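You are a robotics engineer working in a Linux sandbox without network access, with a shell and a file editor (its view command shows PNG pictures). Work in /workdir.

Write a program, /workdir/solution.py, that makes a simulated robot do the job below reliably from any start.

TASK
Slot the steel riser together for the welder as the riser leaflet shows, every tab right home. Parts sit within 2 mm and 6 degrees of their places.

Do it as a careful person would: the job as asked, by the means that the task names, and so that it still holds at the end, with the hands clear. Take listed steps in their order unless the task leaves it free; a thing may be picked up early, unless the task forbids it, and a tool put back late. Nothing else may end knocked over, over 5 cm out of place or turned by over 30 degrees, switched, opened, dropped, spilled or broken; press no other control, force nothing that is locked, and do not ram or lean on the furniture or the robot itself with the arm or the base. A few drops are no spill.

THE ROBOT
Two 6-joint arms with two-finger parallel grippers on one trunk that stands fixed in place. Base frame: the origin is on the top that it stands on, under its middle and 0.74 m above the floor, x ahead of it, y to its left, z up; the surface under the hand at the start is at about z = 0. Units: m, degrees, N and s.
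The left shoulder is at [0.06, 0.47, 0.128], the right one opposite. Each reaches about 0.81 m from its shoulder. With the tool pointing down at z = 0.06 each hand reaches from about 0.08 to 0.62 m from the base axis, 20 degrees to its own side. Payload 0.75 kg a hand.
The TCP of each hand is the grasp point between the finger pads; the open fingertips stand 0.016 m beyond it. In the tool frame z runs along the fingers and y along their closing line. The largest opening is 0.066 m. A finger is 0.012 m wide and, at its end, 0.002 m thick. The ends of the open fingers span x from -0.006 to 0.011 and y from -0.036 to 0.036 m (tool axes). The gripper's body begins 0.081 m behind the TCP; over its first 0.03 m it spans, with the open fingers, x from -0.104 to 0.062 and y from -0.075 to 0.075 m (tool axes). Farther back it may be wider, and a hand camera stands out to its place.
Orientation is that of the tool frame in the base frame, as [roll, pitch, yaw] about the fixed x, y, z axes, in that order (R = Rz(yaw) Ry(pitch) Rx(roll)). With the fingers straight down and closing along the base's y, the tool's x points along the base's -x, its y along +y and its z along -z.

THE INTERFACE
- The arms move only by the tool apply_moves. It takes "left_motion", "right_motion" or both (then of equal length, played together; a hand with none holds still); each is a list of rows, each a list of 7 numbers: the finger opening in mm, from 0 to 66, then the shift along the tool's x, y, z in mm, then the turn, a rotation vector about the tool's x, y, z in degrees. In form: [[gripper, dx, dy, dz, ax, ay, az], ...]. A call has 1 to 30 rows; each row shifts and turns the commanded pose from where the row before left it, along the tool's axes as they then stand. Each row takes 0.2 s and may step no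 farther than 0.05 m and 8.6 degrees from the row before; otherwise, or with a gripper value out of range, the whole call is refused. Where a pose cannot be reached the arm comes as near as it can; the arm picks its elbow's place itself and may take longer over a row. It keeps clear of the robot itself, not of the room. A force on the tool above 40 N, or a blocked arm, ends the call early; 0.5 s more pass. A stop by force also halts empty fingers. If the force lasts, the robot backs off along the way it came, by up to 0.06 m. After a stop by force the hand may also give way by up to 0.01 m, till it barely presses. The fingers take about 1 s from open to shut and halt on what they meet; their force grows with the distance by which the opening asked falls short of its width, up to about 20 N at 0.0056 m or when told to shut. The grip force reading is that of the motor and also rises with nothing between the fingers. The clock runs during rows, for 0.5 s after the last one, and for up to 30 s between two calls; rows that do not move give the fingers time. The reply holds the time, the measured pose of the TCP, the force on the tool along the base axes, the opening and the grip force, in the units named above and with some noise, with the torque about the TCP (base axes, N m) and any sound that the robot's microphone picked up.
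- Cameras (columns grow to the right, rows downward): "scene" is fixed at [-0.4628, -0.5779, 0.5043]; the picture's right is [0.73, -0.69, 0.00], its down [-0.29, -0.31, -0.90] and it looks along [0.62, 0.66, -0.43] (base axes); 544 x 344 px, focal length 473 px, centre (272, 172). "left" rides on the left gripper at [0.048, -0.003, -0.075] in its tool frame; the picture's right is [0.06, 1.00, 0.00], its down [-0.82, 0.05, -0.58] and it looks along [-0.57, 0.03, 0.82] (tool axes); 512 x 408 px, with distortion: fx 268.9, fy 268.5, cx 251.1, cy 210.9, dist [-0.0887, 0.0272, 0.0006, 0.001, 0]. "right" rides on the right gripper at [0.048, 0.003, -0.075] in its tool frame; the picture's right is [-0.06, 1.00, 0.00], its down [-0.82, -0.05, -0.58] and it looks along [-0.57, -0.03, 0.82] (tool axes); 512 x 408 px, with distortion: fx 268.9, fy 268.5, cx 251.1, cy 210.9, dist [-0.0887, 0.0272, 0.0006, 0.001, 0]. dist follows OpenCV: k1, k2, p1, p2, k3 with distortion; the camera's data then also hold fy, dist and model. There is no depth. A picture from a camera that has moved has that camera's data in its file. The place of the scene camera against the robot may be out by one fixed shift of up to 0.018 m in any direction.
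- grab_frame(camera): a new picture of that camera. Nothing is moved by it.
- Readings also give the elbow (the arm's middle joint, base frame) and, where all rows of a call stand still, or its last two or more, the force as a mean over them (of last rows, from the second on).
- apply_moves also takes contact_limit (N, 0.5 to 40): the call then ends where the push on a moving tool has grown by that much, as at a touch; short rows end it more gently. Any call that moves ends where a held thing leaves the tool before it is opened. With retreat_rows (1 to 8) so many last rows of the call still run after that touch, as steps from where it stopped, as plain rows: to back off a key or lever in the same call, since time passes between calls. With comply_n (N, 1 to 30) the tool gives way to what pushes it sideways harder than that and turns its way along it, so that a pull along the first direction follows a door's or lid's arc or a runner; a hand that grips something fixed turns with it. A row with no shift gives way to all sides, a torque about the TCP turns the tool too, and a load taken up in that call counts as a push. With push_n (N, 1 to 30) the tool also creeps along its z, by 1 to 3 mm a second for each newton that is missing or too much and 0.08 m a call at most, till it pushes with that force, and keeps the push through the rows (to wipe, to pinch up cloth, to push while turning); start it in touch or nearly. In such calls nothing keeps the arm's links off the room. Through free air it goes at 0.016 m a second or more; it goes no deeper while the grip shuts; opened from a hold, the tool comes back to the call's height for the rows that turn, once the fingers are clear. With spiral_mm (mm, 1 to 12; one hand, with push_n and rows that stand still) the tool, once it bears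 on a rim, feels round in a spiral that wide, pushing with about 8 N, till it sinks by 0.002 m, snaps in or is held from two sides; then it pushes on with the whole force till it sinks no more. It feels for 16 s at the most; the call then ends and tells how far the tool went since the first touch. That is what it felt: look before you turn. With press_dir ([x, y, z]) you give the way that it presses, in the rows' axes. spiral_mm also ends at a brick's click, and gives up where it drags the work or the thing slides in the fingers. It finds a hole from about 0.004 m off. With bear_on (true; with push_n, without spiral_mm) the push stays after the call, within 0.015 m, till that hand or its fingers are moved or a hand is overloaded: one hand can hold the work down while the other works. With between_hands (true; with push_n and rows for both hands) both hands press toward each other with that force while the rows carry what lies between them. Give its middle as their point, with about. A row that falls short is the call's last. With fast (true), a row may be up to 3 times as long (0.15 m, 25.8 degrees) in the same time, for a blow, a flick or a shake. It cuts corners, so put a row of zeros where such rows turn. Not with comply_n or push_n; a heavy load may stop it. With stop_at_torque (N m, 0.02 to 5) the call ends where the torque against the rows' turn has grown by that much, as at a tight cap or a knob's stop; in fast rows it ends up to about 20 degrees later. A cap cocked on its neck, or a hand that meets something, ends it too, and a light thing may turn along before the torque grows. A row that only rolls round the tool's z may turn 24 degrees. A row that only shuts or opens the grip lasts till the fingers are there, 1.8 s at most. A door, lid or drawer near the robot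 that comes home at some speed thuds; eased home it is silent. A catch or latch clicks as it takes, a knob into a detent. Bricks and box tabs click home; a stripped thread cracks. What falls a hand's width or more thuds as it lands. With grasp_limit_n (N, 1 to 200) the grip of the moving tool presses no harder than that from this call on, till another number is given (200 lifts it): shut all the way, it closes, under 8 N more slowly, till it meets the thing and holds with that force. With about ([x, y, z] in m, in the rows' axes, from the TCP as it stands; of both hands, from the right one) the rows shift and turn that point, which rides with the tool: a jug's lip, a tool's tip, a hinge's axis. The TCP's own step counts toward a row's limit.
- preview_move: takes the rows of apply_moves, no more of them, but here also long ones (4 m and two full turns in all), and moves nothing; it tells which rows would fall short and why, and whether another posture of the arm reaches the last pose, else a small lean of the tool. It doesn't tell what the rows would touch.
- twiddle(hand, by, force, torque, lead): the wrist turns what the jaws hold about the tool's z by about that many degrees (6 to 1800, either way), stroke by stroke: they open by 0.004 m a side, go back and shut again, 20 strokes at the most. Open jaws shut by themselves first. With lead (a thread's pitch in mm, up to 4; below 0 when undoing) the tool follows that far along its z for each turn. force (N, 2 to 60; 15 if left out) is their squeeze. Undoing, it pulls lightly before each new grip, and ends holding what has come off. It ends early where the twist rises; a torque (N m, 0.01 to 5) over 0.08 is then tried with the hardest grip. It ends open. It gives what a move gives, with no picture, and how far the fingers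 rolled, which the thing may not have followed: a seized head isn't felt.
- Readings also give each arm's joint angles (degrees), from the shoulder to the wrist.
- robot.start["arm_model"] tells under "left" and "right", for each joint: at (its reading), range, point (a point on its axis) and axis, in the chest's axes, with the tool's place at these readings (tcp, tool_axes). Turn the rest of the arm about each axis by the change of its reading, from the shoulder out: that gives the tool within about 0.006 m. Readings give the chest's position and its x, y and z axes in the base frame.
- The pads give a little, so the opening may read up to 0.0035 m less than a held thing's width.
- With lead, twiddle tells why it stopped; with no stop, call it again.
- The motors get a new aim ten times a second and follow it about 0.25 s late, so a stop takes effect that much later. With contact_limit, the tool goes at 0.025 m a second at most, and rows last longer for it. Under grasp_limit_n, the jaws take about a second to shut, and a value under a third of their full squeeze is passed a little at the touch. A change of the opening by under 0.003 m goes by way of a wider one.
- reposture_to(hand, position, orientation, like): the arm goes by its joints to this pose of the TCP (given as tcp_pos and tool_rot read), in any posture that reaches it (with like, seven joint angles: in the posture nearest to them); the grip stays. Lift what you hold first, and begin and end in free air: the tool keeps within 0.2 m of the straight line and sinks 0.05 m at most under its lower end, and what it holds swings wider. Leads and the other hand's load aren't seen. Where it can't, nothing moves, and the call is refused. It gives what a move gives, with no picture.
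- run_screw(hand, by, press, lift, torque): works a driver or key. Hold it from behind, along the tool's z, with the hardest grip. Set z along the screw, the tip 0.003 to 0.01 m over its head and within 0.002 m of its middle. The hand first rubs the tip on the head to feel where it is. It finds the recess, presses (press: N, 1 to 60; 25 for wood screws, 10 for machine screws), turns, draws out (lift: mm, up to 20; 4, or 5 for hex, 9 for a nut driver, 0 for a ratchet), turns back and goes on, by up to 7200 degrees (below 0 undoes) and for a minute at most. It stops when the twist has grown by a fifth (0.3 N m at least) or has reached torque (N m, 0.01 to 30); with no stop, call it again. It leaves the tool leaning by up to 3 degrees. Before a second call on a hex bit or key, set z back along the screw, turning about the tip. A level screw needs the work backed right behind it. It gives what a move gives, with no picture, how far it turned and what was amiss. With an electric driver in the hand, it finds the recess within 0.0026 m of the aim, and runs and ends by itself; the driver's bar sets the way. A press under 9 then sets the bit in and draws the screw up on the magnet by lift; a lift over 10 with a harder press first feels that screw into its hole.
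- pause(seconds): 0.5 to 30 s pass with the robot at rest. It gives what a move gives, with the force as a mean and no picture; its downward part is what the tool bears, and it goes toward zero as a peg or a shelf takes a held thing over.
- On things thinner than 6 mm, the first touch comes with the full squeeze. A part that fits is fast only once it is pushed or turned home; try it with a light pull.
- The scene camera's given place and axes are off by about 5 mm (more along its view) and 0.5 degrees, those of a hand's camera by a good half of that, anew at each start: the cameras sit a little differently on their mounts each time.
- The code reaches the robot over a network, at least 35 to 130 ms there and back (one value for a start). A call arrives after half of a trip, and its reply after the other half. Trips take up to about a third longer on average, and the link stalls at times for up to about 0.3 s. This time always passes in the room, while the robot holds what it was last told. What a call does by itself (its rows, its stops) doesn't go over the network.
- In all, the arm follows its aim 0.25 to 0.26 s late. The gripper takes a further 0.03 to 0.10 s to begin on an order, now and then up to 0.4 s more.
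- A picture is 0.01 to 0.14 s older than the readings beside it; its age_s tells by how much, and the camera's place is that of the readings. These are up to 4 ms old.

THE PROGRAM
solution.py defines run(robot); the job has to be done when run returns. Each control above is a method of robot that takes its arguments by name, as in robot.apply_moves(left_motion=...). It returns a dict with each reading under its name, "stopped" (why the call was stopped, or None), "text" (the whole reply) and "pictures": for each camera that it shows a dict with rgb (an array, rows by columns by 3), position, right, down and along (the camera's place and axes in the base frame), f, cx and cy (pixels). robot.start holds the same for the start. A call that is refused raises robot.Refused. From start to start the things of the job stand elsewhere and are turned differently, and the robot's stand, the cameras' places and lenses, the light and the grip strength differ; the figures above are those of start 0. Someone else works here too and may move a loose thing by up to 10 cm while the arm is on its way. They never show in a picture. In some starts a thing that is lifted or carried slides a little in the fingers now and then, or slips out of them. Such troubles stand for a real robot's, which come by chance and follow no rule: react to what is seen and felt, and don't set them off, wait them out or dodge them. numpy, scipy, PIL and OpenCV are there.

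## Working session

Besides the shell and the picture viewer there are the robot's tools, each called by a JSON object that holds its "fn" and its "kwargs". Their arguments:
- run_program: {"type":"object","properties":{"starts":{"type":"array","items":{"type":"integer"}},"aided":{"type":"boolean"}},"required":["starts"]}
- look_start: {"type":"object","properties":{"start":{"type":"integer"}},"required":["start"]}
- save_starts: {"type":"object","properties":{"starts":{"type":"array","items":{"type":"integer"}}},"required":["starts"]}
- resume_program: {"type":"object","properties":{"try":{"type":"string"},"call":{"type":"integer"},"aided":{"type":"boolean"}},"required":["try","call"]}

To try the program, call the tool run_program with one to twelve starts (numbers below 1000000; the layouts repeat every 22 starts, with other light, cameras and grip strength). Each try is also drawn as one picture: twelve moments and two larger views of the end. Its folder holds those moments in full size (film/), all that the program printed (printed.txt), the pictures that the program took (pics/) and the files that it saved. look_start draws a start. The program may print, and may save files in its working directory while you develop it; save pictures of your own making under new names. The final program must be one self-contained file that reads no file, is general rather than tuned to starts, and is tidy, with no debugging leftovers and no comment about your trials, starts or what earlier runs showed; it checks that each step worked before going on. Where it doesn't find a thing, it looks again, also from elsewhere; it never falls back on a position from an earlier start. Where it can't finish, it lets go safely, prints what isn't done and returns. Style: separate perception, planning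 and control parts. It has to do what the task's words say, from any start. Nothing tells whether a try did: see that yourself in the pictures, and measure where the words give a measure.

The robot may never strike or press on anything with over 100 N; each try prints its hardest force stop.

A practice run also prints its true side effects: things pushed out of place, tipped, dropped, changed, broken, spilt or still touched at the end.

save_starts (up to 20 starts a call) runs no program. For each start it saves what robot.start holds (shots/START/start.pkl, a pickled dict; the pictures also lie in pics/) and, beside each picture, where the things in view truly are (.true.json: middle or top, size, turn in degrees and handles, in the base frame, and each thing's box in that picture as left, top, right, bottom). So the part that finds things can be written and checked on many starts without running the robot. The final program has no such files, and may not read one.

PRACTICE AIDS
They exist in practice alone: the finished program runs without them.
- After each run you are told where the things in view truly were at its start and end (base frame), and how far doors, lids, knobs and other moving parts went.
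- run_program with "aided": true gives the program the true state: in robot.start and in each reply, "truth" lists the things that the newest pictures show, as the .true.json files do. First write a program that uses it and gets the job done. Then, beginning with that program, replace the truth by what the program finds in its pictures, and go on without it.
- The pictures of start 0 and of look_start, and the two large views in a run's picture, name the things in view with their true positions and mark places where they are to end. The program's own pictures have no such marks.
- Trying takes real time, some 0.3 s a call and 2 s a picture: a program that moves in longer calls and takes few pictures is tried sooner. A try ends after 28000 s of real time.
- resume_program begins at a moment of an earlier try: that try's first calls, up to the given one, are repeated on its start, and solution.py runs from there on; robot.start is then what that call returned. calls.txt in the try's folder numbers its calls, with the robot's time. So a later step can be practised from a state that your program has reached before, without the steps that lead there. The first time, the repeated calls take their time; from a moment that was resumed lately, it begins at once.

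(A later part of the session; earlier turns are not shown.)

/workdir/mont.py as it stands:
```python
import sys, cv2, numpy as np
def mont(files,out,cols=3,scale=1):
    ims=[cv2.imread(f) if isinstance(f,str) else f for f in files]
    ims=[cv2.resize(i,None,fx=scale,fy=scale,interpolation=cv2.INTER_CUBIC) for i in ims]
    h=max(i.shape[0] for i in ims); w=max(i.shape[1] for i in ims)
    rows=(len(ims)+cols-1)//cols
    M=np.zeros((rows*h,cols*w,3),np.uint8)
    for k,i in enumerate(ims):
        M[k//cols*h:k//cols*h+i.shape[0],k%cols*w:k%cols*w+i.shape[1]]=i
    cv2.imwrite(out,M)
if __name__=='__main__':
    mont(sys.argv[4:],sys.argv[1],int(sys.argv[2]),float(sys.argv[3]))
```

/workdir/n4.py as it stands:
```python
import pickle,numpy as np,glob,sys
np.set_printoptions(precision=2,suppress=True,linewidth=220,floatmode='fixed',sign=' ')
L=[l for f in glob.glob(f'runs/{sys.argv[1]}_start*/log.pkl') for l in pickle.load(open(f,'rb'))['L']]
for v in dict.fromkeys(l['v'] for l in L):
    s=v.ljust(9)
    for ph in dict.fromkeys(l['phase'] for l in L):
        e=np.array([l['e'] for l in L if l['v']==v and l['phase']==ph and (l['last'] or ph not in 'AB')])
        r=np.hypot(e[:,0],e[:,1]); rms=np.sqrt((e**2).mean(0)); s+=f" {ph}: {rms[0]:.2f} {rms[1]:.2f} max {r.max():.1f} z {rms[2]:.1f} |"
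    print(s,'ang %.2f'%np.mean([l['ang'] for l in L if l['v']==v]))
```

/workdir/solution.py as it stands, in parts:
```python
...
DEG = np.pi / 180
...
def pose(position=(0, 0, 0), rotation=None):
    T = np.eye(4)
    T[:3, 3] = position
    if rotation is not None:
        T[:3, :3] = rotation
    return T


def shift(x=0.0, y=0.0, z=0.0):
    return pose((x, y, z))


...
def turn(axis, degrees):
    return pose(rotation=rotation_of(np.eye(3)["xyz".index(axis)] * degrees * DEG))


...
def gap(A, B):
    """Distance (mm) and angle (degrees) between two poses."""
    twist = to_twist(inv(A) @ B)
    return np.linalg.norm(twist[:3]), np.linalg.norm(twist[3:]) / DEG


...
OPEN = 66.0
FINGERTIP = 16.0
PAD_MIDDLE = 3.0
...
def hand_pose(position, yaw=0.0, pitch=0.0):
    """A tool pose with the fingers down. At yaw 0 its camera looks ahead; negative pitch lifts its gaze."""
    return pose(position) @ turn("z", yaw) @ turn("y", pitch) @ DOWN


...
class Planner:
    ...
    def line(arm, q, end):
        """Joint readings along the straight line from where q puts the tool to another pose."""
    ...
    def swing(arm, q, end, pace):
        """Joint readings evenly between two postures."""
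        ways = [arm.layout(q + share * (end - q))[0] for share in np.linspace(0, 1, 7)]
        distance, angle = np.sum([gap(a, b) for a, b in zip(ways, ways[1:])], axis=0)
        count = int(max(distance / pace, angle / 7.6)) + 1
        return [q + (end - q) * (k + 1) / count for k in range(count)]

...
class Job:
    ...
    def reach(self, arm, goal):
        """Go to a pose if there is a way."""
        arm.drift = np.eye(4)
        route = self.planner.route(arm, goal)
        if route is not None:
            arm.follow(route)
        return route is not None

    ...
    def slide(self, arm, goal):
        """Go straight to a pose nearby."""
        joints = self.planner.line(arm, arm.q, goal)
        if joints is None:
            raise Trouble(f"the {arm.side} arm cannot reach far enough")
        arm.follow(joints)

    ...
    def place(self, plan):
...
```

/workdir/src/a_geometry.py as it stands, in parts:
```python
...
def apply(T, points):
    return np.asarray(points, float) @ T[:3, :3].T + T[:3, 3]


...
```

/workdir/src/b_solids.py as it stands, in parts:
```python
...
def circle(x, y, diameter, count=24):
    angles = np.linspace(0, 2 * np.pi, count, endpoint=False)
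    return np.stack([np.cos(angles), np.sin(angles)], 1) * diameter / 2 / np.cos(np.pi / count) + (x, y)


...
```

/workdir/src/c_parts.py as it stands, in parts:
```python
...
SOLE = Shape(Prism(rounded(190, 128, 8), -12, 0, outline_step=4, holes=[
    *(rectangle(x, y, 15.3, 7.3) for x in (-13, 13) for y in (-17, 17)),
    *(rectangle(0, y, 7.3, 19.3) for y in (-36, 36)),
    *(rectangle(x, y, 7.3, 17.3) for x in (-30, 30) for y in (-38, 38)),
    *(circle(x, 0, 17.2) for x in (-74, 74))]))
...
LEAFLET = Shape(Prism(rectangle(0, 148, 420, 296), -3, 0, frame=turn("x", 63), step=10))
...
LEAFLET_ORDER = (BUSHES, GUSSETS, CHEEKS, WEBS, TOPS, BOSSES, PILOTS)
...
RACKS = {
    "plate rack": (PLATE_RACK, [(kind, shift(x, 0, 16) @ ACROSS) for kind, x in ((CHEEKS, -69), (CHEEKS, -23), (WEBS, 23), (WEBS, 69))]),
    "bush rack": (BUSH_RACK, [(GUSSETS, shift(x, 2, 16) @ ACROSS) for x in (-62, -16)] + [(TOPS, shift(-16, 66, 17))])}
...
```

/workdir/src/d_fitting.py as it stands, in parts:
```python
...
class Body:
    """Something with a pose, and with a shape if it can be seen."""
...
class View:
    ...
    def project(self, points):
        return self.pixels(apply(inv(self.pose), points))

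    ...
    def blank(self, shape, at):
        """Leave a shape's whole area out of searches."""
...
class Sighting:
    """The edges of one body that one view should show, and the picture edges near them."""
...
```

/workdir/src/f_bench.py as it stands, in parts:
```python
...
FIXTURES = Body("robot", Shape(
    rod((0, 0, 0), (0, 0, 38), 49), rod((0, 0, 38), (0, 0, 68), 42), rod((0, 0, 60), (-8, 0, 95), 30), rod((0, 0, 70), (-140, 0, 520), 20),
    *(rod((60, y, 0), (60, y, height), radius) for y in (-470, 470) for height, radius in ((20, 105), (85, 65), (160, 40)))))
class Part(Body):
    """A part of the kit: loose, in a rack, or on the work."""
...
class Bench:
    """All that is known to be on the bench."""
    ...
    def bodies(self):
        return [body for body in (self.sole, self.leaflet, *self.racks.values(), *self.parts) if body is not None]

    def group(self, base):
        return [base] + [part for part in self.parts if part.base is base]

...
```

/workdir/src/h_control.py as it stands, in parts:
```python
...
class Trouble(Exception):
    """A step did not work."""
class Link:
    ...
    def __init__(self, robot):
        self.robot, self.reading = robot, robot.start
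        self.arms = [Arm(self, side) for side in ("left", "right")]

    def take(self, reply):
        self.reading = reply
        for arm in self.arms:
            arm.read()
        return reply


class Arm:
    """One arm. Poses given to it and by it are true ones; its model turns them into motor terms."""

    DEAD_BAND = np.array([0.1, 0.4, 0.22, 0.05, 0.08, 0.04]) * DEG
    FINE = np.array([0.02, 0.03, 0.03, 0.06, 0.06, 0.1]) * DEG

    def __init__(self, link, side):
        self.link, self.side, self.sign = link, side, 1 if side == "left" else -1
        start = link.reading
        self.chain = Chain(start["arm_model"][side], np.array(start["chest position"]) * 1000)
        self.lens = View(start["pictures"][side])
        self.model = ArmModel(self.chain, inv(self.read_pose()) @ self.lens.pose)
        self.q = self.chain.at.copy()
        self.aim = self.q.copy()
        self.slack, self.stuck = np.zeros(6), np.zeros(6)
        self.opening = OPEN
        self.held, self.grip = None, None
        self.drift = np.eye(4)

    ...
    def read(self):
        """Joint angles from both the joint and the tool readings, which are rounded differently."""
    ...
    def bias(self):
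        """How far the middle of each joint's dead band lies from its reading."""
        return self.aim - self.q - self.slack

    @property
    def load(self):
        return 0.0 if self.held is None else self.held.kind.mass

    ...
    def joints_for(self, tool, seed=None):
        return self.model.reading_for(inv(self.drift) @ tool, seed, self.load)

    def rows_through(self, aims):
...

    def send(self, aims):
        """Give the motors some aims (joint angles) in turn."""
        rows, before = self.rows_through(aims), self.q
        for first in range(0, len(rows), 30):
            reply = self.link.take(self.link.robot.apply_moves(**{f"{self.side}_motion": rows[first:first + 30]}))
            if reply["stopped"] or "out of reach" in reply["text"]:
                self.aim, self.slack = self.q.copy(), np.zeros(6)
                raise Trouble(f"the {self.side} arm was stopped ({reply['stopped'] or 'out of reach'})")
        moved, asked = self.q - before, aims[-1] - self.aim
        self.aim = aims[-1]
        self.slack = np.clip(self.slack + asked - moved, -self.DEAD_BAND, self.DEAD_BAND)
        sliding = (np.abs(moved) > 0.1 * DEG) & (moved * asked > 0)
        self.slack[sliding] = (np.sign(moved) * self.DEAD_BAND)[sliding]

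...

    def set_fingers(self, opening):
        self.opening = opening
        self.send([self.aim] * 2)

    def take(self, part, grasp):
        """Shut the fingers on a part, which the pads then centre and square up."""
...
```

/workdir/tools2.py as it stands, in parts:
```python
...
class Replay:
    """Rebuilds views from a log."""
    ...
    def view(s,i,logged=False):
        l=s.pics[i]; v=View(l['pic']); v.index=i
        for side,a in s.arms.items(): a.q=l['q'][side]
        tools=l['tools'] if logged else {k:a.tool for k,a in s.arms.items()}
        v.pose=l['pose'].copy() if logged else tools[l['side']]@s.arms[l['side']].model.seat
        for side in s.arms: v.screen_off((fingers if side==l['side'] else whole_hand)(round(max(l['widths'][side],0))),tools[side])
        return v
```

View /workdir/v/a.png

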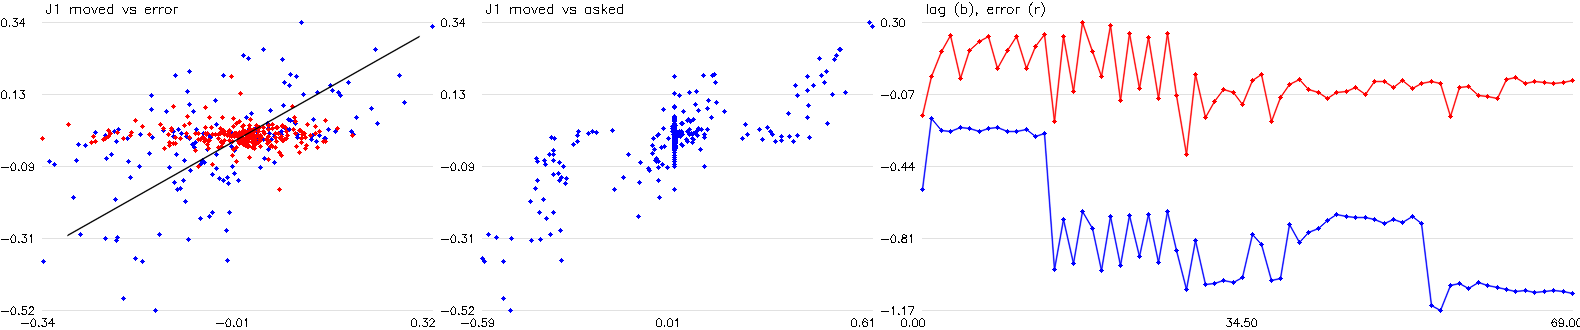

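```bash
cd /workdir && cat src/d_fitting.py
```

```text
# ======================================================================================
# Perception: laying the edges of known shapes on the edges in pictures.
# ======================================================================================


class Body:
    """Something with a pose, and with a shape if it can be seen."""

    def __init__(self, name, shape=None, at=None):
        self.name, self.shape = name, shape
        self.pose = np.eye(4) if at is None else at

    def blocks(self, points, eye):
        back = inv(self.pose)
        return self.shape.blocks(apply(back, points), apply(back, eye))


class View:
    """A picture with its lens and the best known pose of its camera (x right, y down, z ahead)."""

    def __init__(self, picture):
        self.rgb = np.asarray(picture["rgb"], np.float32)
        self.smooth = cv2.GaussianBlur(self.rgb, (0, 0), 0.6)
        self.focal = np.array([picture["f"], picture.get("fy", picture["f"])], float)
        self.centre = np.array([picture["cx"], picture["cy"]], float)
        self.dist = np.array(picture.get("dist", np.zeros(5)), float)
        self.size = np.array(self.rgb.shape[1::-1])
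        axes = np.stack([picture[name] for name in ("right", "down", "along")], 1)
        self.pose = pose(np.array(picture["position"]) * 1000, Rotation.from_matrix(axes).as_matrix())
        self.clear = np.ones(self.rgb.shape[:2], bool)
        self.screens, self.maps = [], {}

    @property
    def eye(self):
        return self.pose[:3, 3]

    def imagined(self, at):
        """The same camera in another pose, with nothing in front of it."""
        view = copy.copy(self)
        view.pose, view.screens = at, []
        return view

    def lens(self, x, y, z):
        z = np.maximum(z, 1.0)
        x, y = np.clip(x / z, -2, 2), np.clip(y / z, -2, 2)
        (k1, k2, p1, p2, k3), (fx, fy), (cx, cy) = self.dist.tolist(), self.focal.tolist(), self.centre.tolist()
        r2 = x * x + y * y
        gain = 1 + r2 * (k1 + r2 * (k2 + r2 * k3)) + 2 * p1 * y + 2 * p2 * x
        return (x * gain + p2 * r2) * fx + cx, (y * gain + p1 * r2) * fy + cy

    def pixels(self, local):
        return np.stack(self.lens(*np.moveaxis(local, -1, 0)), -1)

    def project(self, points):
        return self.pixels(apply(inv(self.pose), points))

    def frames(self, points, border=4):
        """Which points lie within the picture's frame?"""
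        local = apply(inv(self.pose), points)
        px = self.pixels(local)
        return (local[:, 2] > 20) & np.all((px > border) & (px < self.size - 1 - border), axis=1)

    def shows(self, points, border=4):
        """Which points lie in the picture and not behind a hand?"""
        shown = self.frames(points, border)
        for screen in self.screens:
            shown[shown] = ~screen.blocks(apply(inv(self.pose), points[shown]), np.zeros(3))
        return shown

    def screen_off(self, shape, at):
        """Take note of something in front of the camera, such as fingers."""
        self.screens.append(Body("screen", shape, inv(self.pose) @ at))

    def blank(self, shape, at):
        """Leave a shape's whole area out of searches."""
        clear, shares = self.clear.astype(np.uint8), np.linspace(0, 1, 12)[:, None, None, None]
        for hull in shape.hulls:
            local = apply(inv(self.pose) @ at, (shares * hull.faces + (1 - shares) * np.roll(hull.faces, 1, 1)).reshape(-1, 3))
            local = local[(local[:, 2] > 5) & (np.abs(local[:, :2]).max(1) < 1.6 * local[:, 2])]
            if len(local) > 2:
                cv2.fillConvexPoly(clear, cv2.convexHull(np.round(self.pixels(local)).astype(np.int32)), 0)
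        self.clear, self.maps = clear.astype(bool), {}

    def discount(self, bodies, scenery):
        """Leave the edges of known bodies out of searches."""
        clear = self.clear.astype(np.uint8)
        for body in bodies:
            points, along, _ = world_edges(self, [body], scenery, 5000)
            shown = self.frames(points, -10)
            ends = np.stack([self.project(points[shown] + reach * along[shown]) for reach in (-3, 3)], 1)
            cv2.polylines(clear, np.round(ends).astype(np.int32), False, 0, 4)
        self.clear, self.maps = clear.astype(bool), {}

    def colours(self, pixels):
        flat = np.asarray(pixels, np.float32).reshape(-1, pixels.shape[-2], 2)
        values = cv2.remap(self.smooth, flat, None, cv2.INTER_LINEAR, borderMode=cv2.BORDER_REPLICATE)
        return values.reshape(*pixels.shape[:-1], 3)

    def edge_maps(self, slack):
        """For eight directions, how much each pixel speaks for an edge that runs across that direction."""
        if slack not in self.maps:
            gx, gy = (cv2.Sobel(self.smooth, -1, i, 1 - i) / 8 for i in (1, 0))
            xx, yy, xy = (gx * gx).mean(2), (gy * gy).mean(2), (gx * gy).mean(2)
            strength = edge_strength(np.sqrt(xx + yy), self.smooth.mean(2)) * self.clear
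            bearing = np.arctan2(2 * xy, xx - yy) / 2
            disc = cv2.getStructuringElement(cv2.MORPH_ELLIPSE, (2 * int(slack / 2) + 1,) * 2)
            layers = [(strength * np.maximum(np.cos(2 * (bearing - k * np.pi / 8)), 0) ** 3).astype(np.float32) for k in range(8)]
            layers = np.stack([cv2.GaussianBlur(cv2.dilate(layer, disc), (0, 0), 0.4 * slack) for layer in layers])
            self.maps[slack] = (layers - 0.5 * np.roll(layers, 4, 0) - 0.1) * self.clear
        return self.maps[slack]


def edge_strength(slope, brightness):
    """From 0 for grain to 1 for a plain edge."""
    ratio = (slope / (1.3 + 0.022 * brightness)) ** 2
    return ratio / (1 + ratio)


class Sighting:
    """The edges of one body that one view should show, and the picture edges near them."""

    STEP = 0.5

    def __init__(self, view, body, others):
        self.view, self.body = view, body
        points, along, contour = body.shape.edges(apply(inv(body.pose), view.eye))
        world = apply(body.pose, points)
        keep = np.flatnonzero(view.shows(world))
        for other in [body] + [other for other in others if other is not body]:
            if len(keep):
                keep = keep[~other.blocks(world[keep], view.eye)]
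        self.points, self.contour = points[keep], contour[keep]
        self.px = view.project(world[keep])
        run = view.project(apply(body.pose, self.points + along[keep])) - self.px
        self.run = unit(run)
        self.normal = self.run[:, ::-1] * (1, -1)
        self.weight = np.clip(np.linalg.norm(run, axis=1) / 1.2, 0, 1) * np.where(self.contour, 1.0, 0.7)
        apart = self.px[None] - self.px[:, None]
        across = np.abs(np.einsum("ijk,ik->ij", apart, self.normal))
        beside = (np.abs(np.einsum("ijk,ik->ij", apart, self.run)) < 3.5) & (np.abs(self.run @ self.run.T) > 0.97)
        self.blurred = np.where(beside & (across > 0.6) & (across < 3.5), across, 0).max(1, initial=0)

    def __len__(self):
        return len(self.points)

    def measure(self, reach):
        """Find the strongest picture edges within reach (pixels) across each model edge."""
        offsets = np.arange(-reach - 1.5, reach + 1.6, self.STEP)
        lines = self.px[:, None, None] + offsets[:, None] * self.normal[:, None, None] + np.array([-1.2, 0, 1.2])[:, None, None] * self.run[:, None, None]
        profile = self.view.colours(lines).mean(1)
        slope = np.sqrt(((profile[:, 2:] - profile[:, :-2]) ** 2).mean(2)) / (2 * self.STEP)
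        before, middle, after = slope[:, :-2], slope[:, 1:-1], slope[:, 2:]
        strength = edge_strength(middle, profile[:, 2:-2].mean(2)) * ((middle > before) & (middle >= after))
        place = offsets[2:-2] + self.STEP * np.clip((before - after) / np.minimum(2 * (before - 2 * middle + after), -1e-6), -0.5, 0.5)
        best = np.argsort(-strength, axis=1)[:, :4]
        self.found, self.strength = np.take_along_axis(place, best, 1), np.take_along_axis(strength, best, 1)

    def residuals(self, scale):
        """Distances to the likeliest picture edges, how well each is borne out, and the points in camera axes."""
        local = apply(inv(self.view.pose) @ self.body.pose, self.points)
        errors = ((self.view.pixels(local) - self.px) * self.normal).sum(1)[:, None] - self.found
        likelihood = self.strength * np.exp(-0.5 * errors**2 / (scale**2 + (self.blurred[:, None] / 2) ** 2))
        support = likelihood.max(1)
        share = likelihood / np.maximum(likelihood.sum(1, keepdims=True), 1e-9)
        return (errors * share).sum(1), support, local

    def slopes(self, local):
        """How the residuals change with a twist of the camera and of the body."""
        scaled = self.normal * self.view.focal / local[:, 2:]
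        gradient = np.hstack([scaled, -(scaled * local[:, :2]).sum(1, keepdims=True) / local[:, 2:]])
        turned = gradient @ (inv(self.view.pose) @ self.body.pose)[:3, :3]
        return -np.hstack([gradient, np.cross(local, gradient)]), np.hstack([turned, np.cross(self.points, turned)])

    def foreseen_doubt(self):
        """The covariance of the body's twist if the picture showed all of these edges."""
        slope = self.slopes(apply(inv(self.view.pose) @ self.body.pose, self.points))[1]
        slope *= (np.sqrt(self.weight) / np.hypot(Fit.EDGE_NOISE, self.blurred))[:, None]
        return np.linalg.inv(slope.T @ slope + np.diag(spread(3, 3) ** -2))


class Fit:
    """Least squares over the poses of cameras and bodies, from picture edges and from what was known before."""

    EDGE_NOISE = 0.9

    def __init__(self, free, scenery=()):
        self.free, self.scenery = list(free), list(scenery)
        self.pairs, self.ties = [], []

    def look(self, view, bodies):
        self.pairs += [(view, body) for body in bodies]
        return self

    def tie(self, body, sigma, expected=None, to=None):
        """Hold a pose near what is expected (its present value by default), in the world or relative to another."""
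        if expected is None:
            expected = body.pose.copy() if to is None else inv(to.pose) @ body.pose
        self.ties.append((body, to, expected, np.diag(1 / sigma) if sigma.ndim == 1 else np.linalg.cholesky(np.linalg.inv(sigma)).T))
        return self

    def add(self, residual, *terms):
        J = np.zeros((len(residual), 6 * len(self.free)))
        for owner, slope in terms:
            if owner in self.free:
                J[:, 6 * self.free.index(owner):][:, :6] += slope
        self.information += J.T @ J
        self.gradient += J.T @ residual

    def solve(self, reaches=(5, 3, 2)):
        for reach in reaches:
            self.sightings = [s for s in (Sighting(view, body, self.scenery) for view, body in self.pairs) if len(s)]
            for sighting in self.sightings:
                sighting.measure(reach)
            for scale in np.geomspace(0.6 * reach, max(0.25 * reach, 0.7), 7):
                self.step(scale)
        self.covariance = np.linalg.inv(self.information)
        return self

    def step(self, scale):
        self.information, self.gradient = np.eye(6 * len(self.free)) * 1e-6, np.zeros(6 * len(self.free))
        for sighting in self.sightings:
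            error, support, local = sighting.residuals(scale)
            noise = np.hypot(max(self.EDGE_NOISE, scale), sighting.blurred)
            weight = np.sqrt(support * sighting.weight) / noise
            of_camera, of_body = sighting.slopes(local)
            self.add(error * weight, (sighting.view, of_camera * weight[:, None]), (sighting.body, of_body * weight[:, None]))
        for body, to, expected, root in self.ties:
            relative = body.pose if to is None else inv(to.pose) @ body.pose
            off = inv(expected) @ relative
            slope = root @ np.block([[off[:3, :3], np.zeros((3, 3))], [np.zeros((3, 3)), np.eye(3)]])
            self.add(root @ to_twist(off), (body, slope), (to, -slope @ adjoint(inv(relative))))
        for owner, twist in zip(self.free, -np.linalg.solve(self.information, self.gradient).reshape(-1, 6)):
            owner.pose = owner.pose @ from_twist(twist)

    def doubt(self, owner):
        k = 6 * self.free.index(owner)
        return self.covariance[k:k + 6, k:k + 6]

    def agreement(self, view=None, body=None):
        """The share of model edges borne out, and how many there are, for one view, one body or all."""
        chosen = [s for s in self.sightings if view in (None, s.view) and body in (None, s.body)]
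        count = sum(s.weight.sum() for s in chosen)
        borne_out = sum((s.residuals(0.9)[1] * s.weight).sum() for s in chosen)
        return borne_out / max(count, 1.0), count


def scores(view, edges, poses, slack):
    """How well edges (points, directions, weights), moved by each of many poses, match a view; 0 if out of sight."""
    points, runs, weights = (np.asarray(column, np.float32) for column in edges)
    maps = np.pad(view.edge_maps(slack), ((0, 0), (1, 1), (1, 1)))
    result = []
    for batch in np.array_split((inv(view.pose) @ poses).astype(np.float32), 1 + len(poses) * len(points) // 60000):
        x, y, z = (batch[:, :3, :3] @ points.T + batch[:, :3, 3:]).transpose(1, 0, 2)
        dx, dy, dz = (batch[:, :3, :3] @ runs.T).transpose(1, 0, 2)
        layer = (np.arctan2(dy * z - y * dz, dx * z - x * dz) * (8 / np.pi) + 12.5).astype(int) % 8
        column, row = (np.clip(values + 1.5, 0, size + 1).astype(int) for values, size in zip(view.lens(x, y, z), view.size))
        result.append(maps[layer, row, column] @ weights)
    return np.concatenate(result) / max(weights.sum(), 1.0)


def grid(*axes):
    """Poses for all combinations of (x, y, z, roll, pitch, yaw); each axis is 0 or (reach, step), in mm or degrees."""
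    values = [np.arange(-round(a[0] / a[1]), round(a[0] / a[1]) + 1) * a[1] if a else [0.0] for a in axes]
    twists = np.stack(np.meshgrid(*values, indexing="ij"), -1).reshape(-1, 6)
    poses = np.tile(np.eye(4), (len(twists), 1, 1))
    poses[:, :3, 3] = twists[:, :3]
    poses[:, :3, :3] = Rotation.from_rotvec(twists[:, 3:] * DEG).as_matrix()
    return poses


def world_edges(view, bodies, scenery=(), most=200):
    """An even choice of the edges of some bodies that an eye can see, in the world: points, directions, weights."""
    rows = []
    for body in bodies:
        points, along, contour = body.shape.edges(apply(inv(body.pose), view.eye))
        rows.append((apply(body.pose, points), along @ body.pose[:3, :3].T, np.where(contour, 1.0, 0.7)))
    points, along, weights = (np.concatenate(column) for column in zip(*rows))
    keep = thinned(np.arange(len(points)), 2 * most)
    for other in dict.fromkeys([*bodies, *scenery]):
        keep = keep[~other.blocks(points[keep], view.eye)]
    keep = thinned(keep, most)
    foreshortening = np.linalg.norm(np.cross(along[keep], unit(points[keep] - view.eye)), axis=1)
    return points[keep], along[keep], weights[keep] * foreshortening


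def thinned(indices, most):
    return indices[np.linspace(0, len(indices) - 1, min(most, len(indices))).astype(int)]


def best_apart(poses, values, points, count, apart):
    """The best poses that place some points at least so many mm apart from one another."""
    order = np.argsort(-values)[:3000]
    placed = points @ poses[order, :3, :3].transpose(0, 2, 1) + poses[order, None, :3, 3]
    chosen, free = [], np.ones(len(order), bool)
    while free.any() and len(chosen) < count:
        k = free.argmax()
        chosen.append(poses[order[k]])
        free &= np.linalg.norm(placed - placed[k], axis=2).mean(1) > apart
    return chosen
```

```bash
cd /workdir && cat tools.py | head -50; cat >> tools2.py <<'EOF'
KINDS={k.name:k for k in LEAFLET_ORDER}
def bench_of(state):
    b=Bench(); named={}
    for name,at,base,seat in state:
        if name in KINDS:
            p=Part(KINDS[name],at.copy(),named.get(base)); b.parts.append(p)
            if seat is not None: p.seat=min(p.kind.seats,key=lambda s:np.abs(s-seat).sum())
        elif name in RACKS: named[name]=b.racks[name]=Body(name,RACKS[name][0],at.copy())
        elif name=='sole plate': named[name]=b.sole=Body(name,SOLE,at.copy())
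        else: b.leaflet=Body(name,LEAFLET,at.copy())
    return b
def look_of(R,i,after=False):
    rec=R.D['looks'][i]; b=bench_of(rec['after' if after else 'state']); B=b.bodies(); views=[]
    for k,p0,p1 in zip(rec['views'],rec['poses'],rec['poses_after']):
        v=R.view(k,True); l=R.pics[k]
        for side in R.arms: v.blank((fingers if side==l['side'] else whole_hand)(round(max(l['widths'][side],0))),l['tools'][side])
        v.pose=(p1 if after else p0).copy(); views.append(v)
    return b,views,B[rec['base']],None if rec['loose'] is None else B[rec['loose']],rec['pads']
def overlay(v,b,focus,zoom=4,half=60,bodies=None,plain=False):
    c=v.project(apply(focus.pose,np.array([[0,0,getattr(getattr(focus,'kind',None),'height',0)/3.]])))[0]
    M=np.array([[zoom,0,-(c[0]-half)*zoom],[0,zoom,-(c[1]-half)*zoom]])
    im=cv2.warpAffine((255*(v.rgb[...,::-1]/255.)**0.7).astype(np.uint8),M,(2*half*zoom,)*2,flags=cv2.INTER_CUBIC)
    if not plain:
      for body in bodies or [focus]:
        s=Sighting(v,body,[FIXTURES,*b.bodies()])
        for p in s.px: cv2.circle(im,tuple(np.round(M@[*p,1]).astype(int).tolist()),1,(0,0,255) if body is focus else (0,255,0),-1)
    return cv2.rotate(im,cv2.ROTATE_180)
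EOF
cat > showlook.py <<'EOF'
from tools2 import *
R=Replay(sys.argv[1]); ims=[]; half=int(os.environ.get('HALF',55)); zoom=int(os.environ.get('ZOOM',3))
for i in map(int,sys.argv[2].split(',')):
    b,views,base,loose,pads=look_of(R,i,True)
    for v in views:
        ims+=[overlay(v,b,loose or base,zoom,half,plain=True),overlay(v,b,loose or base,zoom,half,list(dict.fromkeys([*b.group(base),loose or base])))]
mont(ims,'v/a.png',4,1)
EOF
grep -q "import os" tools.py || sed -i '1i import os' tools.py; python showlook.py runs/013_start7 35,36
```

```text
import pickle,sys,glob,os
import numpy as np, cv2
from mont import mont
np.set_printoptions(precision=2,suppress=True,linewidth=170)
def loadsrc(g,upto='zzz'):
    for f in sorted(glob.glob('/workdir/src/*.py')):
        if os.path.basename(f)[0]<=upto: exec(compile(open(f).read(),f,'exec'),g)
def overlay(view,sights,scale=3,crop=None,gain=1.4,rot=False):
    im=cv2.resize(np.clip(view.rgb[...,::-1]*gain,0,255).astype(np.uint8),None,fx=scale,fy=scale,interpolation=cv2.INTER_CUBIC)
    allp=[]
    for s in sights:
        if s.view is not view or not len(s): continue
        if not hasattr(s,'found'): s.measure(2)
        e,sup,local=s.residuals(0.9)
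        px=(view.pixels(local)+0.5)*scale-0.5; allp.append(px)
        for p,u in zip(px,sup):
            cv2.circle(im,(int(round(p[0]*4)),int(round(p[1]*4))),4 if scale>=2 else 2,(0,255,0) if u>0.4 else (0,0,255),-1,shift=2)
    if crop=='auto' and allp:
        a=np.concatenate(allp); lo=np.maximum(a.min(0)-30,0).astype(int); hi=(a.max(0)+30).astype(int)
        im=im[lo[1]:hi[1],lo[0]:hi[0]]
    elif crop is not None and crop!='auto': im=im[crop[1]*scale:crop[3]*scale,crop[0]*scale:crop[2]*scale]
    return cv2.rotate(im,cv2.ROTATE_180) if rot else im
def rectify(view,T,xr,yr,res=0.1):
    xs=np.arange(xr[0],xr[1],res); ys=np.arange(yr[1],yr[0],-res)
    X,Y=np.meshgrid(xs,ys); P=np.stack([X,Y,0*X],-1).reshape(-1,3)
    px=view.project(P@T[:3,:3].T+T[:3,3]).reshape(*X.shape,2).astype(np.float32)
    return cv2.remap(view.rgb,px,None,cv2.INTER_CUBIC)
def gridimg(im,xr,yr,res,gain=1.4,every=10):
    im=np.clip(im[...,::-1]*gain,0,255).astype(np.uint8).copy()
    for x in range(int(np.ceil(xr[0]/every))*every,int(xr[1])+1,every):
        u=int(round((x-xr[0])/res)); cv2.putText(im,str(x),(u-8,12),0,0.4,(255,255,0))
        for y in range(int(np.ceil(yr[0]/every))*every,int(yr[1])+1,every):
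            v=int(round((yr[1]-y)/res)); cv2.drawMarker(im,(u,v),(255,255,0),0,7)
    for y in range(int(np.ceil(yr[0]/every))*every,int(yr[1])+1,every):
        cv2.putText(im,str(y),(2,int(round((yr[1]-y)/res))+4),0,0.4,(255,255,0))
    return im
def darkmask(view):
    g=cv2.GaussianBlur(view.rgb.max(2),(0,0),1)
    m=np.zeros(g.shape,np.uint8)
    for poly in ([(0,185),(170,143),(175,175),(90,408),(0,408)],[(512,185),(322,143),(318,175),(400,408),(512,408)]): cv2.fillPoly(m,[np.array(poly)],1)
    view.clear=m==0
```

View /workdir/v/a.png

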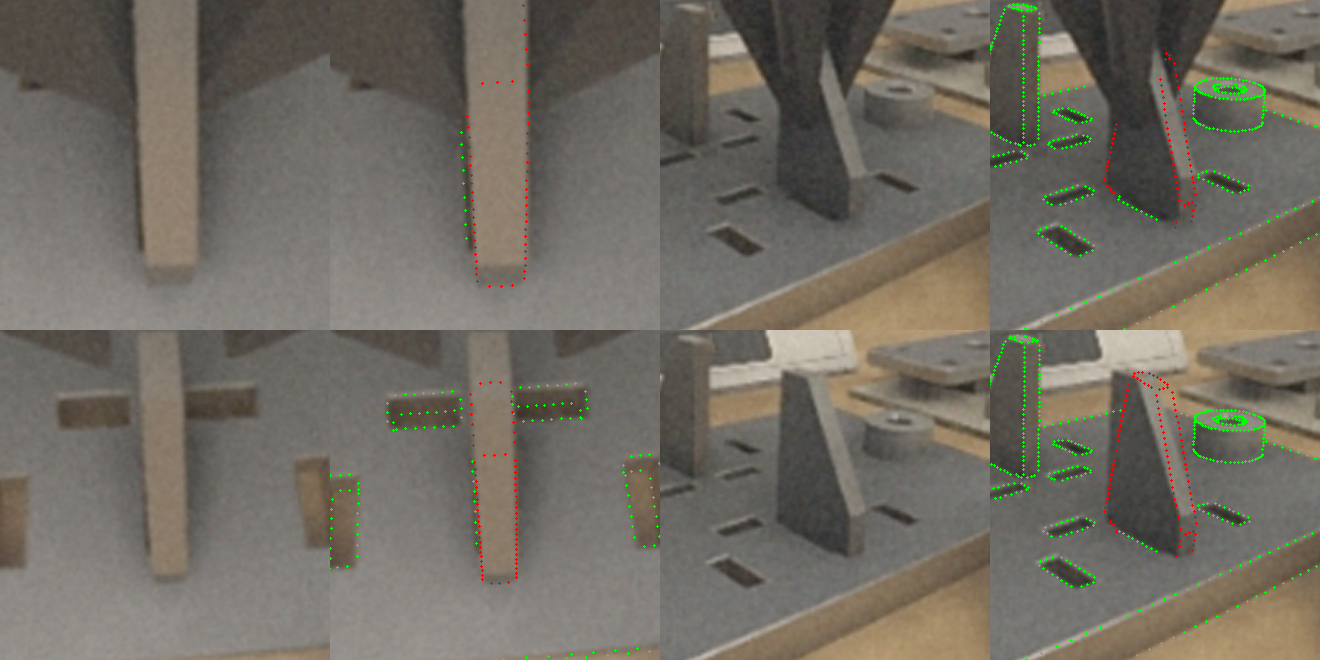

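```bash
cd /workdir && cp -r src src_013 && python - <<'EOF'
s=open('src/h_control.py').read()
a=s.index('    DEAD_BAND = '); b=s.index('    def __init__(self, link, side)')
s=s[:a]+'''    # Friction gives each joint a dead band: it moves only once its aim leads it by about this much.
    DEAD_BAND = np.array([0.16, 0.75, 0.42, 0.18, 0.2, 0.2]) * DEG
    # The least error for which a joint's aim is taken across its dead band.
    WORTH_TURNING = np.array([0.04, 0.12, 0.18, 0.3, 0.25, 0.4]) * DEG
    GAIN = 0.85

'''+s[b:]
s=s.replace('''        self.slack, self.stuck = np.zeros(6), np.zeros(6)
        self.opening = OPEN
''','''        self.band = self.DEAD_BAND.copy()
        self.way = np.zeros(6)  # the way in which each joint last moved
        self.lead = np.zeros(6)  # how far its aim led it then
        self.opening = OPEN
''')
s=s.replace('''        """How far the middle of each joint's dead band lies from its reading."""
        return self.aim - self.q - self.slack
''','''        """How far each joint's aim is from its reading in the middle of its dead band."""
        return self.lead - self.way * self.band

    @property
    def tip(self):
        """The point, in the tool frame, that has to be in the right place."""
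        return np.array([PAD_MIDDLE, 0, FINGERTIP]) if self.held is None else self.grip[:3, 3]
''')
a=s.index('    def send(self, aims)'); b=s.index('    def set_fingers')
s=s[:a]+'''    def send(self, aims, gently=False):
        """Give the motors some aims (joint angles) in turn. Gentle moves are steadier, and yield to a hard push."""
        rows = self.rows_through(aims)
        options = {"comply_n": 30} if gently and all(np.abs(row[1:4]).max() > 0.05 for row in rows) else {}
        for first in range(0, len(rows), 30):
            reply = self.link.take(self.link.robot.apply_moves(**{f"{self.side}_motion": rows[first:first + 30]}, **options))
            if reply["stopped"] or "out of reach" in reply["text"]:
                self.aim, self.way, self.lead = self.q.copy(), np.zeros(6), np.zeros(6)
                raise Trouble(f"the {self.side} arm was stopped: {reply['stopped'] or 'out of reach'}")
        self.aim = aims[-1]

    def follow(self, joints, gently=False):
        """Go along some joint readings, with each joint's aim leading it by its dead band."""
        aims, way, bias = [], self.way, np.clip(self.bias, -1.5 * DEG, 1.5 * DEG)
        for last, q in zip([self.q, *joints], joints):
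            way = np.where(np.abs(q - last) > 2 * self.WORTH_TURNING, np.sign(q - last), way)
            aims.append(q + bias + way * self.band)
        self.send(aims, gently)
        self.way, self.lead = way, self.aim - self.q

    def nudge(self, tool):
        """One small step toward a pose, learning about the dead bands from how it goes."""
        if gap(self.tool, tool)[1] < 0.6:
            tool = pose(apply(tool, self.tip) - self.tool[:3, :3] @ self.tip, self.tool[:3, :3])
        goal = self.joints_for(tool, self.q)
        if goal is None:
            raise Trouble(f"the {self.side} arm cannot reach far enough")
        error, before = goal - self.q, self.q
        wanted = np.sign(error) * (np.abs(error) > self.WORTH_TURNING)
        lead = np.where(wanted == 0, self.aim - self.q, self.lead + 0.9 * (wanted - self.way) * self.band)
        self.send([self.q + self.GAIN * error + lead], True)
        lead, slid = self.aim - self.q, (self.q - before) * np.sign(error) > np.clip(np.abs(error) / 3, 0.03 * DEG, 0.1 * DEG)
        band = np.clip((self.lead - lead) * self.way / 2, 0.4 * self.DEAD_BAND, 1.7 * self.DEAD_BAND)
        turned = wanted * self.way < 0
        self.band = np.where(turned & (slid | (band > 0.9 * self.band)), (self.band + band * np.where(slid, 1, 1.3)) / 2, self.band)
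        onward = (np.sign(error) * self.way >= 0) & ((lead - self.lead) * np.sign(error) > 0)
        fresh = slid & ((wanted != 0) | (np.sign(error) == self.way)) | onward
        self.way, self.lead = np.where(fresh, np.sign(error), self.way), np.where(fresh, lead, self.lead)

    def miss(self, tool):
        """How far the tip is from where a pose would have it: sideways and upward (mm), and in angle (degrees)."""
        x, y, z = apply(self.tool, self.tip) - apply(tool, self.tip)
        return np.hypot(x, y), z, gap(self.tool, tool)[1]

    def creep(self, tool, step, tolerance=None):
        """Go straight to a pose in steps, correcting by the readings."""
        start = self.tool
        count = max(round(np.linalg.norm(apply(start, self.tip) - apply(tool, self.tip)) / step), 1)
        for k in range(1, count + 1):
            self.nudge(pose((1 - k / count) * (apply(start, self.tip) - apply(tool, self.tip))) @ tool)
        for _ in range(5 if tolerance else 0):
            aside, above, angle = self.miss(tool)
            if max(aside, abs(above) / 1.5, angle / 1.2) > tolerance:
                self.nudge(tool)

    def sink(self, tool, step=3.0, patience=9.0):
        """Go down to a pose in steps, steering sideways, unless something holds the hand up by so many mm."""
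        lost, friction = 0.0, (self.band, self.way, self.lead)
        while self.miss(tool)[1] > step / 3 and lost < patience:
            if lost < 1.5:
                friction = self.band, self.way, self.lead
            above = self.miss(tool)[1]
            drop = min(step, max(above, 2.0))
            self.nudge(shift(0, 0, above - drop) @ tool)
            lost = max(lost + self.GAIN * drop - (above - self.miss(tool)[1]), 0.0)
        if lost > 3:
            self.band, self.way, self.lead = friction
            self.send([self.q + self.bias], True)
        return lost < patience

'''+s[b:]
open('src/h_control.py','w').write(s)
EOF
cat > ex7.py <<'EOF'


import pickle
def run(robot):
    job=Job(robot); L=[]; rng=np.random.default_rng(1); cur={}
    old=Arm.nudge
    def nudge(arm,g):
        a0,q0=arm.aim,arm.q; old(arm,g)
        L.append(dict(v=cur['v'],phase=cur['phase'],last=False,e=apply(arm.tool,arm.tip)-apply(g,arm.tip),ang=gap(arm.tool,g)[1],band=arm.band.copy(),side=arm.side,a0=a0,q0=q0,aim=arm.aim,q=arm.q))
    Arm.nudge=nudge
    away=lambda arm:job.reach(arm,hand_pose((230,arm.sign*370,250),-30*arm.sign))
    for arm in job.arms: job.slide(arm,shift(-60,0,20)@arm.tool); away(arm)
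    W=Arm.WORTH_TURNING.copy()
    for arm in job.arms:
        for (x,y,yaw,pitch) in ((130,-40,90,0),(150,110,90,-20),(110,30,10,0),(130,50,90,0),(160,-100,170,0)):
            at=hand_pose((x,-y*arm.sign,125),-yaw*arm.sign,pitch); offs=rng.normal(size=(3,3))*[1,1,0.5]
            for name,(gain,scale) in {'g.85':(0.85,[1]*6),'g.65':(0.65,[1]*6),'wide':(0.85,[1.3,1.7,1.7,1.5,1.7,1.5]),'wide.65':(0.65,[1.3,1.7,1.7,1.5,1.7,1.5])}.items():
                cur['v']=name; Arm.GAIN=gain; Arm.WORTH_TURNING=W*scale
                def do(phase,f,*a): cur['phase']=phase; f(*a); L[-1]['last']=True
                up=arm.joints_for(shift(20,arm.sign*30,90)@at); j=job.planner.swing(arm,arm.q,up,40); j+=job.planner.line(arm,up,shift(0,0,35)@at); arm.follow(j)
                g=pose(offs[0])@at; do('A',arm.creep,shift(0,0,11)@g,8)
                g=pose(0.8*offs[1])@g; do('B',arm.sink,shift(0,0,3)@g)
                g=pose(0.4*offs[2])@g; do('C',arm.sink,shift(0,0,-2)@g)
                do('D',arm.sink,shift(0,0,-11)@g)
                do('E',arm.creep,shift(0,0,15)@arm.tool,5)
        assert away(arm)
    pickle.dump(dict(L=L,start=dict(robot.start)),open('log.pkl','wb'))
EOF
cat src/*.py ex7.py > solution.py
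```

```text
(no output)
```

{"fn": "run_program", "kwargs": {"starts": [4], "aided": true}}

```text
start 4: the program ran to its end; ended at 672 s after 773 calls; force stops 0; side effects: none; picture: runs/020_start4/film.png
truly, at the start (base frame, m): cheek plate middle [0.139, 0.34, 0.045], turned 12.0 degrees; cross web middle [0.159, 0.25, 0.04], turned 12.0 degrees; tabbed gusset middle [0.102, -0.111, 0.034], turned 1.0 degrees; short bush middle [0.018, 0.219, 0.011], turned -52.0 degrees; cheek plate middle [0.149, 0.295, 0.045], turned 12.0 degrees; cross web middle [0.168, 0.205, 0.04], turned 12.0 degrees; tabbed gusset middle [0.103, -0.157, 0.034], turned 1.0 degrees; short bush middle [-0.001, -0.294, 0.011], turned 72.0 degrees; slotted top plate middle [0.167, -0.157, 0.021], turned -89.0 degrees; tall boss middle [0.241, -0.186, 0.014], turned -67.0 degrees; brass pilot middle [0.236, 0.028, 0.02], turned 152.0 degrees; riser leaflet middle [0.386, 0.018, 0.133], turned -92.0 degrees; plate rack middle [0.154, 0.272, 0.008], turned -78.0 degrees; slotted sole plate middle [0.13, 0.05, 0.006], turned -90.0 degrees; bush rack middle [0.101, -0.173, 0.009], turned -89.0 degrees; blue heel post middle [0.328, -0.438, 0.027], turned -90.0 degrees
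truly, at the end (base frame, m): cheek plate middle [0.139, 0.34, 0.045], turned 12.0 degrees; cross web middle [0.159, 0.25, 0.04], turned 12.0 degrees; tabbed gusset middle [0.102, -0.111, 0.034], turned 1.0 degrees; short bush middle [0.018, 0.219, 0.011], turned -52.0 degrees; cheek plate middle [0.149, 0.295, 0.045], turned 12.0 degrees; cross web middle [0.168, 0.205, 0.04], turned 12.0 degrees; tabbed gusset middle [0.103, -0.157, 0.034], turned 1.0 degrees; short bush middle [-0.001, -0.294, 0.011], turned 72.0 degrees; slotted top plate middle [0.167, -0.157, 0.021], turned -89.0 degrees; tall boss middle [0.241, -0.186, 0.014], turned -67.0 degrees; brass pilot middle [0.236, 0.028, 0.02], turned 152.0 degrees; black rest button middle [0.274, -0.438, 0.023], turned -90.0 degrees; blue heel post middle [0.328, -0.438, 0.027], turned -90.0 degrees; brass locating pin middle [0.274, -0.492, 0.03], turned -90.0 degrees; black rest button middle [0.328, -0.492, 0.023], turned -90.0 degrees; plate rack middle [0.154, 0.272, 0.008], turned -78.0 degrees
```

```bash
cd /workdir && python n4.py 020; python -c "
import pickle,numpy as np
L=pickle.load(open('runs/020_start4/log.pkl','rb'))['L']; b=np.array([l['band'] for l in L])*57.3; print(np.percentile(b,[5,50,95],axis=0).round(2))"
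```

```text
g.85      A: 0.47 0.27 max 1.1 z 1.5 | B: 0.31 0.31 max 0.7 z 0.7 | C: 0.44 0.45 max 1.3 z 1.3 | D: 0.38 0.43 max 1.1 z 1.0 | E: 0.27 0.47 max 1.3 z 1.2 | ang 0.30
g.65      A: 0.55 0.35 max 1.1 z 4.5 | B: 0.45 0.54 max 1.5 z 1.6 | C: 0.34 0.45 max 1.3 z 1.3 | D: 0.30 0.41 max 1.3 z 1.2 | E: 0.49 0.53 max 1.5 z 2.6 | ang 0.28
wide      A: 0.39 0.48 max 0.9 z 2.2 | B: 0.33 1.01 max 2.3 z 1.0 | C: 0.34 0.57 max 1.8 z 1.3 | D: 0.36 0.44 max 1.0 z 1.0 | E: 0.44 0.63 max 1.8 z 1.9 | ang 0.30
wide.65   A: 0.50 0.40 max 1.2 z 4.6 | B: 0.40 0.25 max 1.2 z 0.7 | C: 0.42 0.51 max 2.0 z 1.7 | D: 0.27 0.34 max 1.3 z 1.4 | E: 0.31 0.46 max 1.2 z 2.5 | ang 0.27
[[0.1  0.77 0.27 0.14 0.1  0.12]
 [0.14 0.94 0.41 0.18 0.16 0.2 ]
 [0.19 1.14 0.57 0.18 0.27 0.32]]
```

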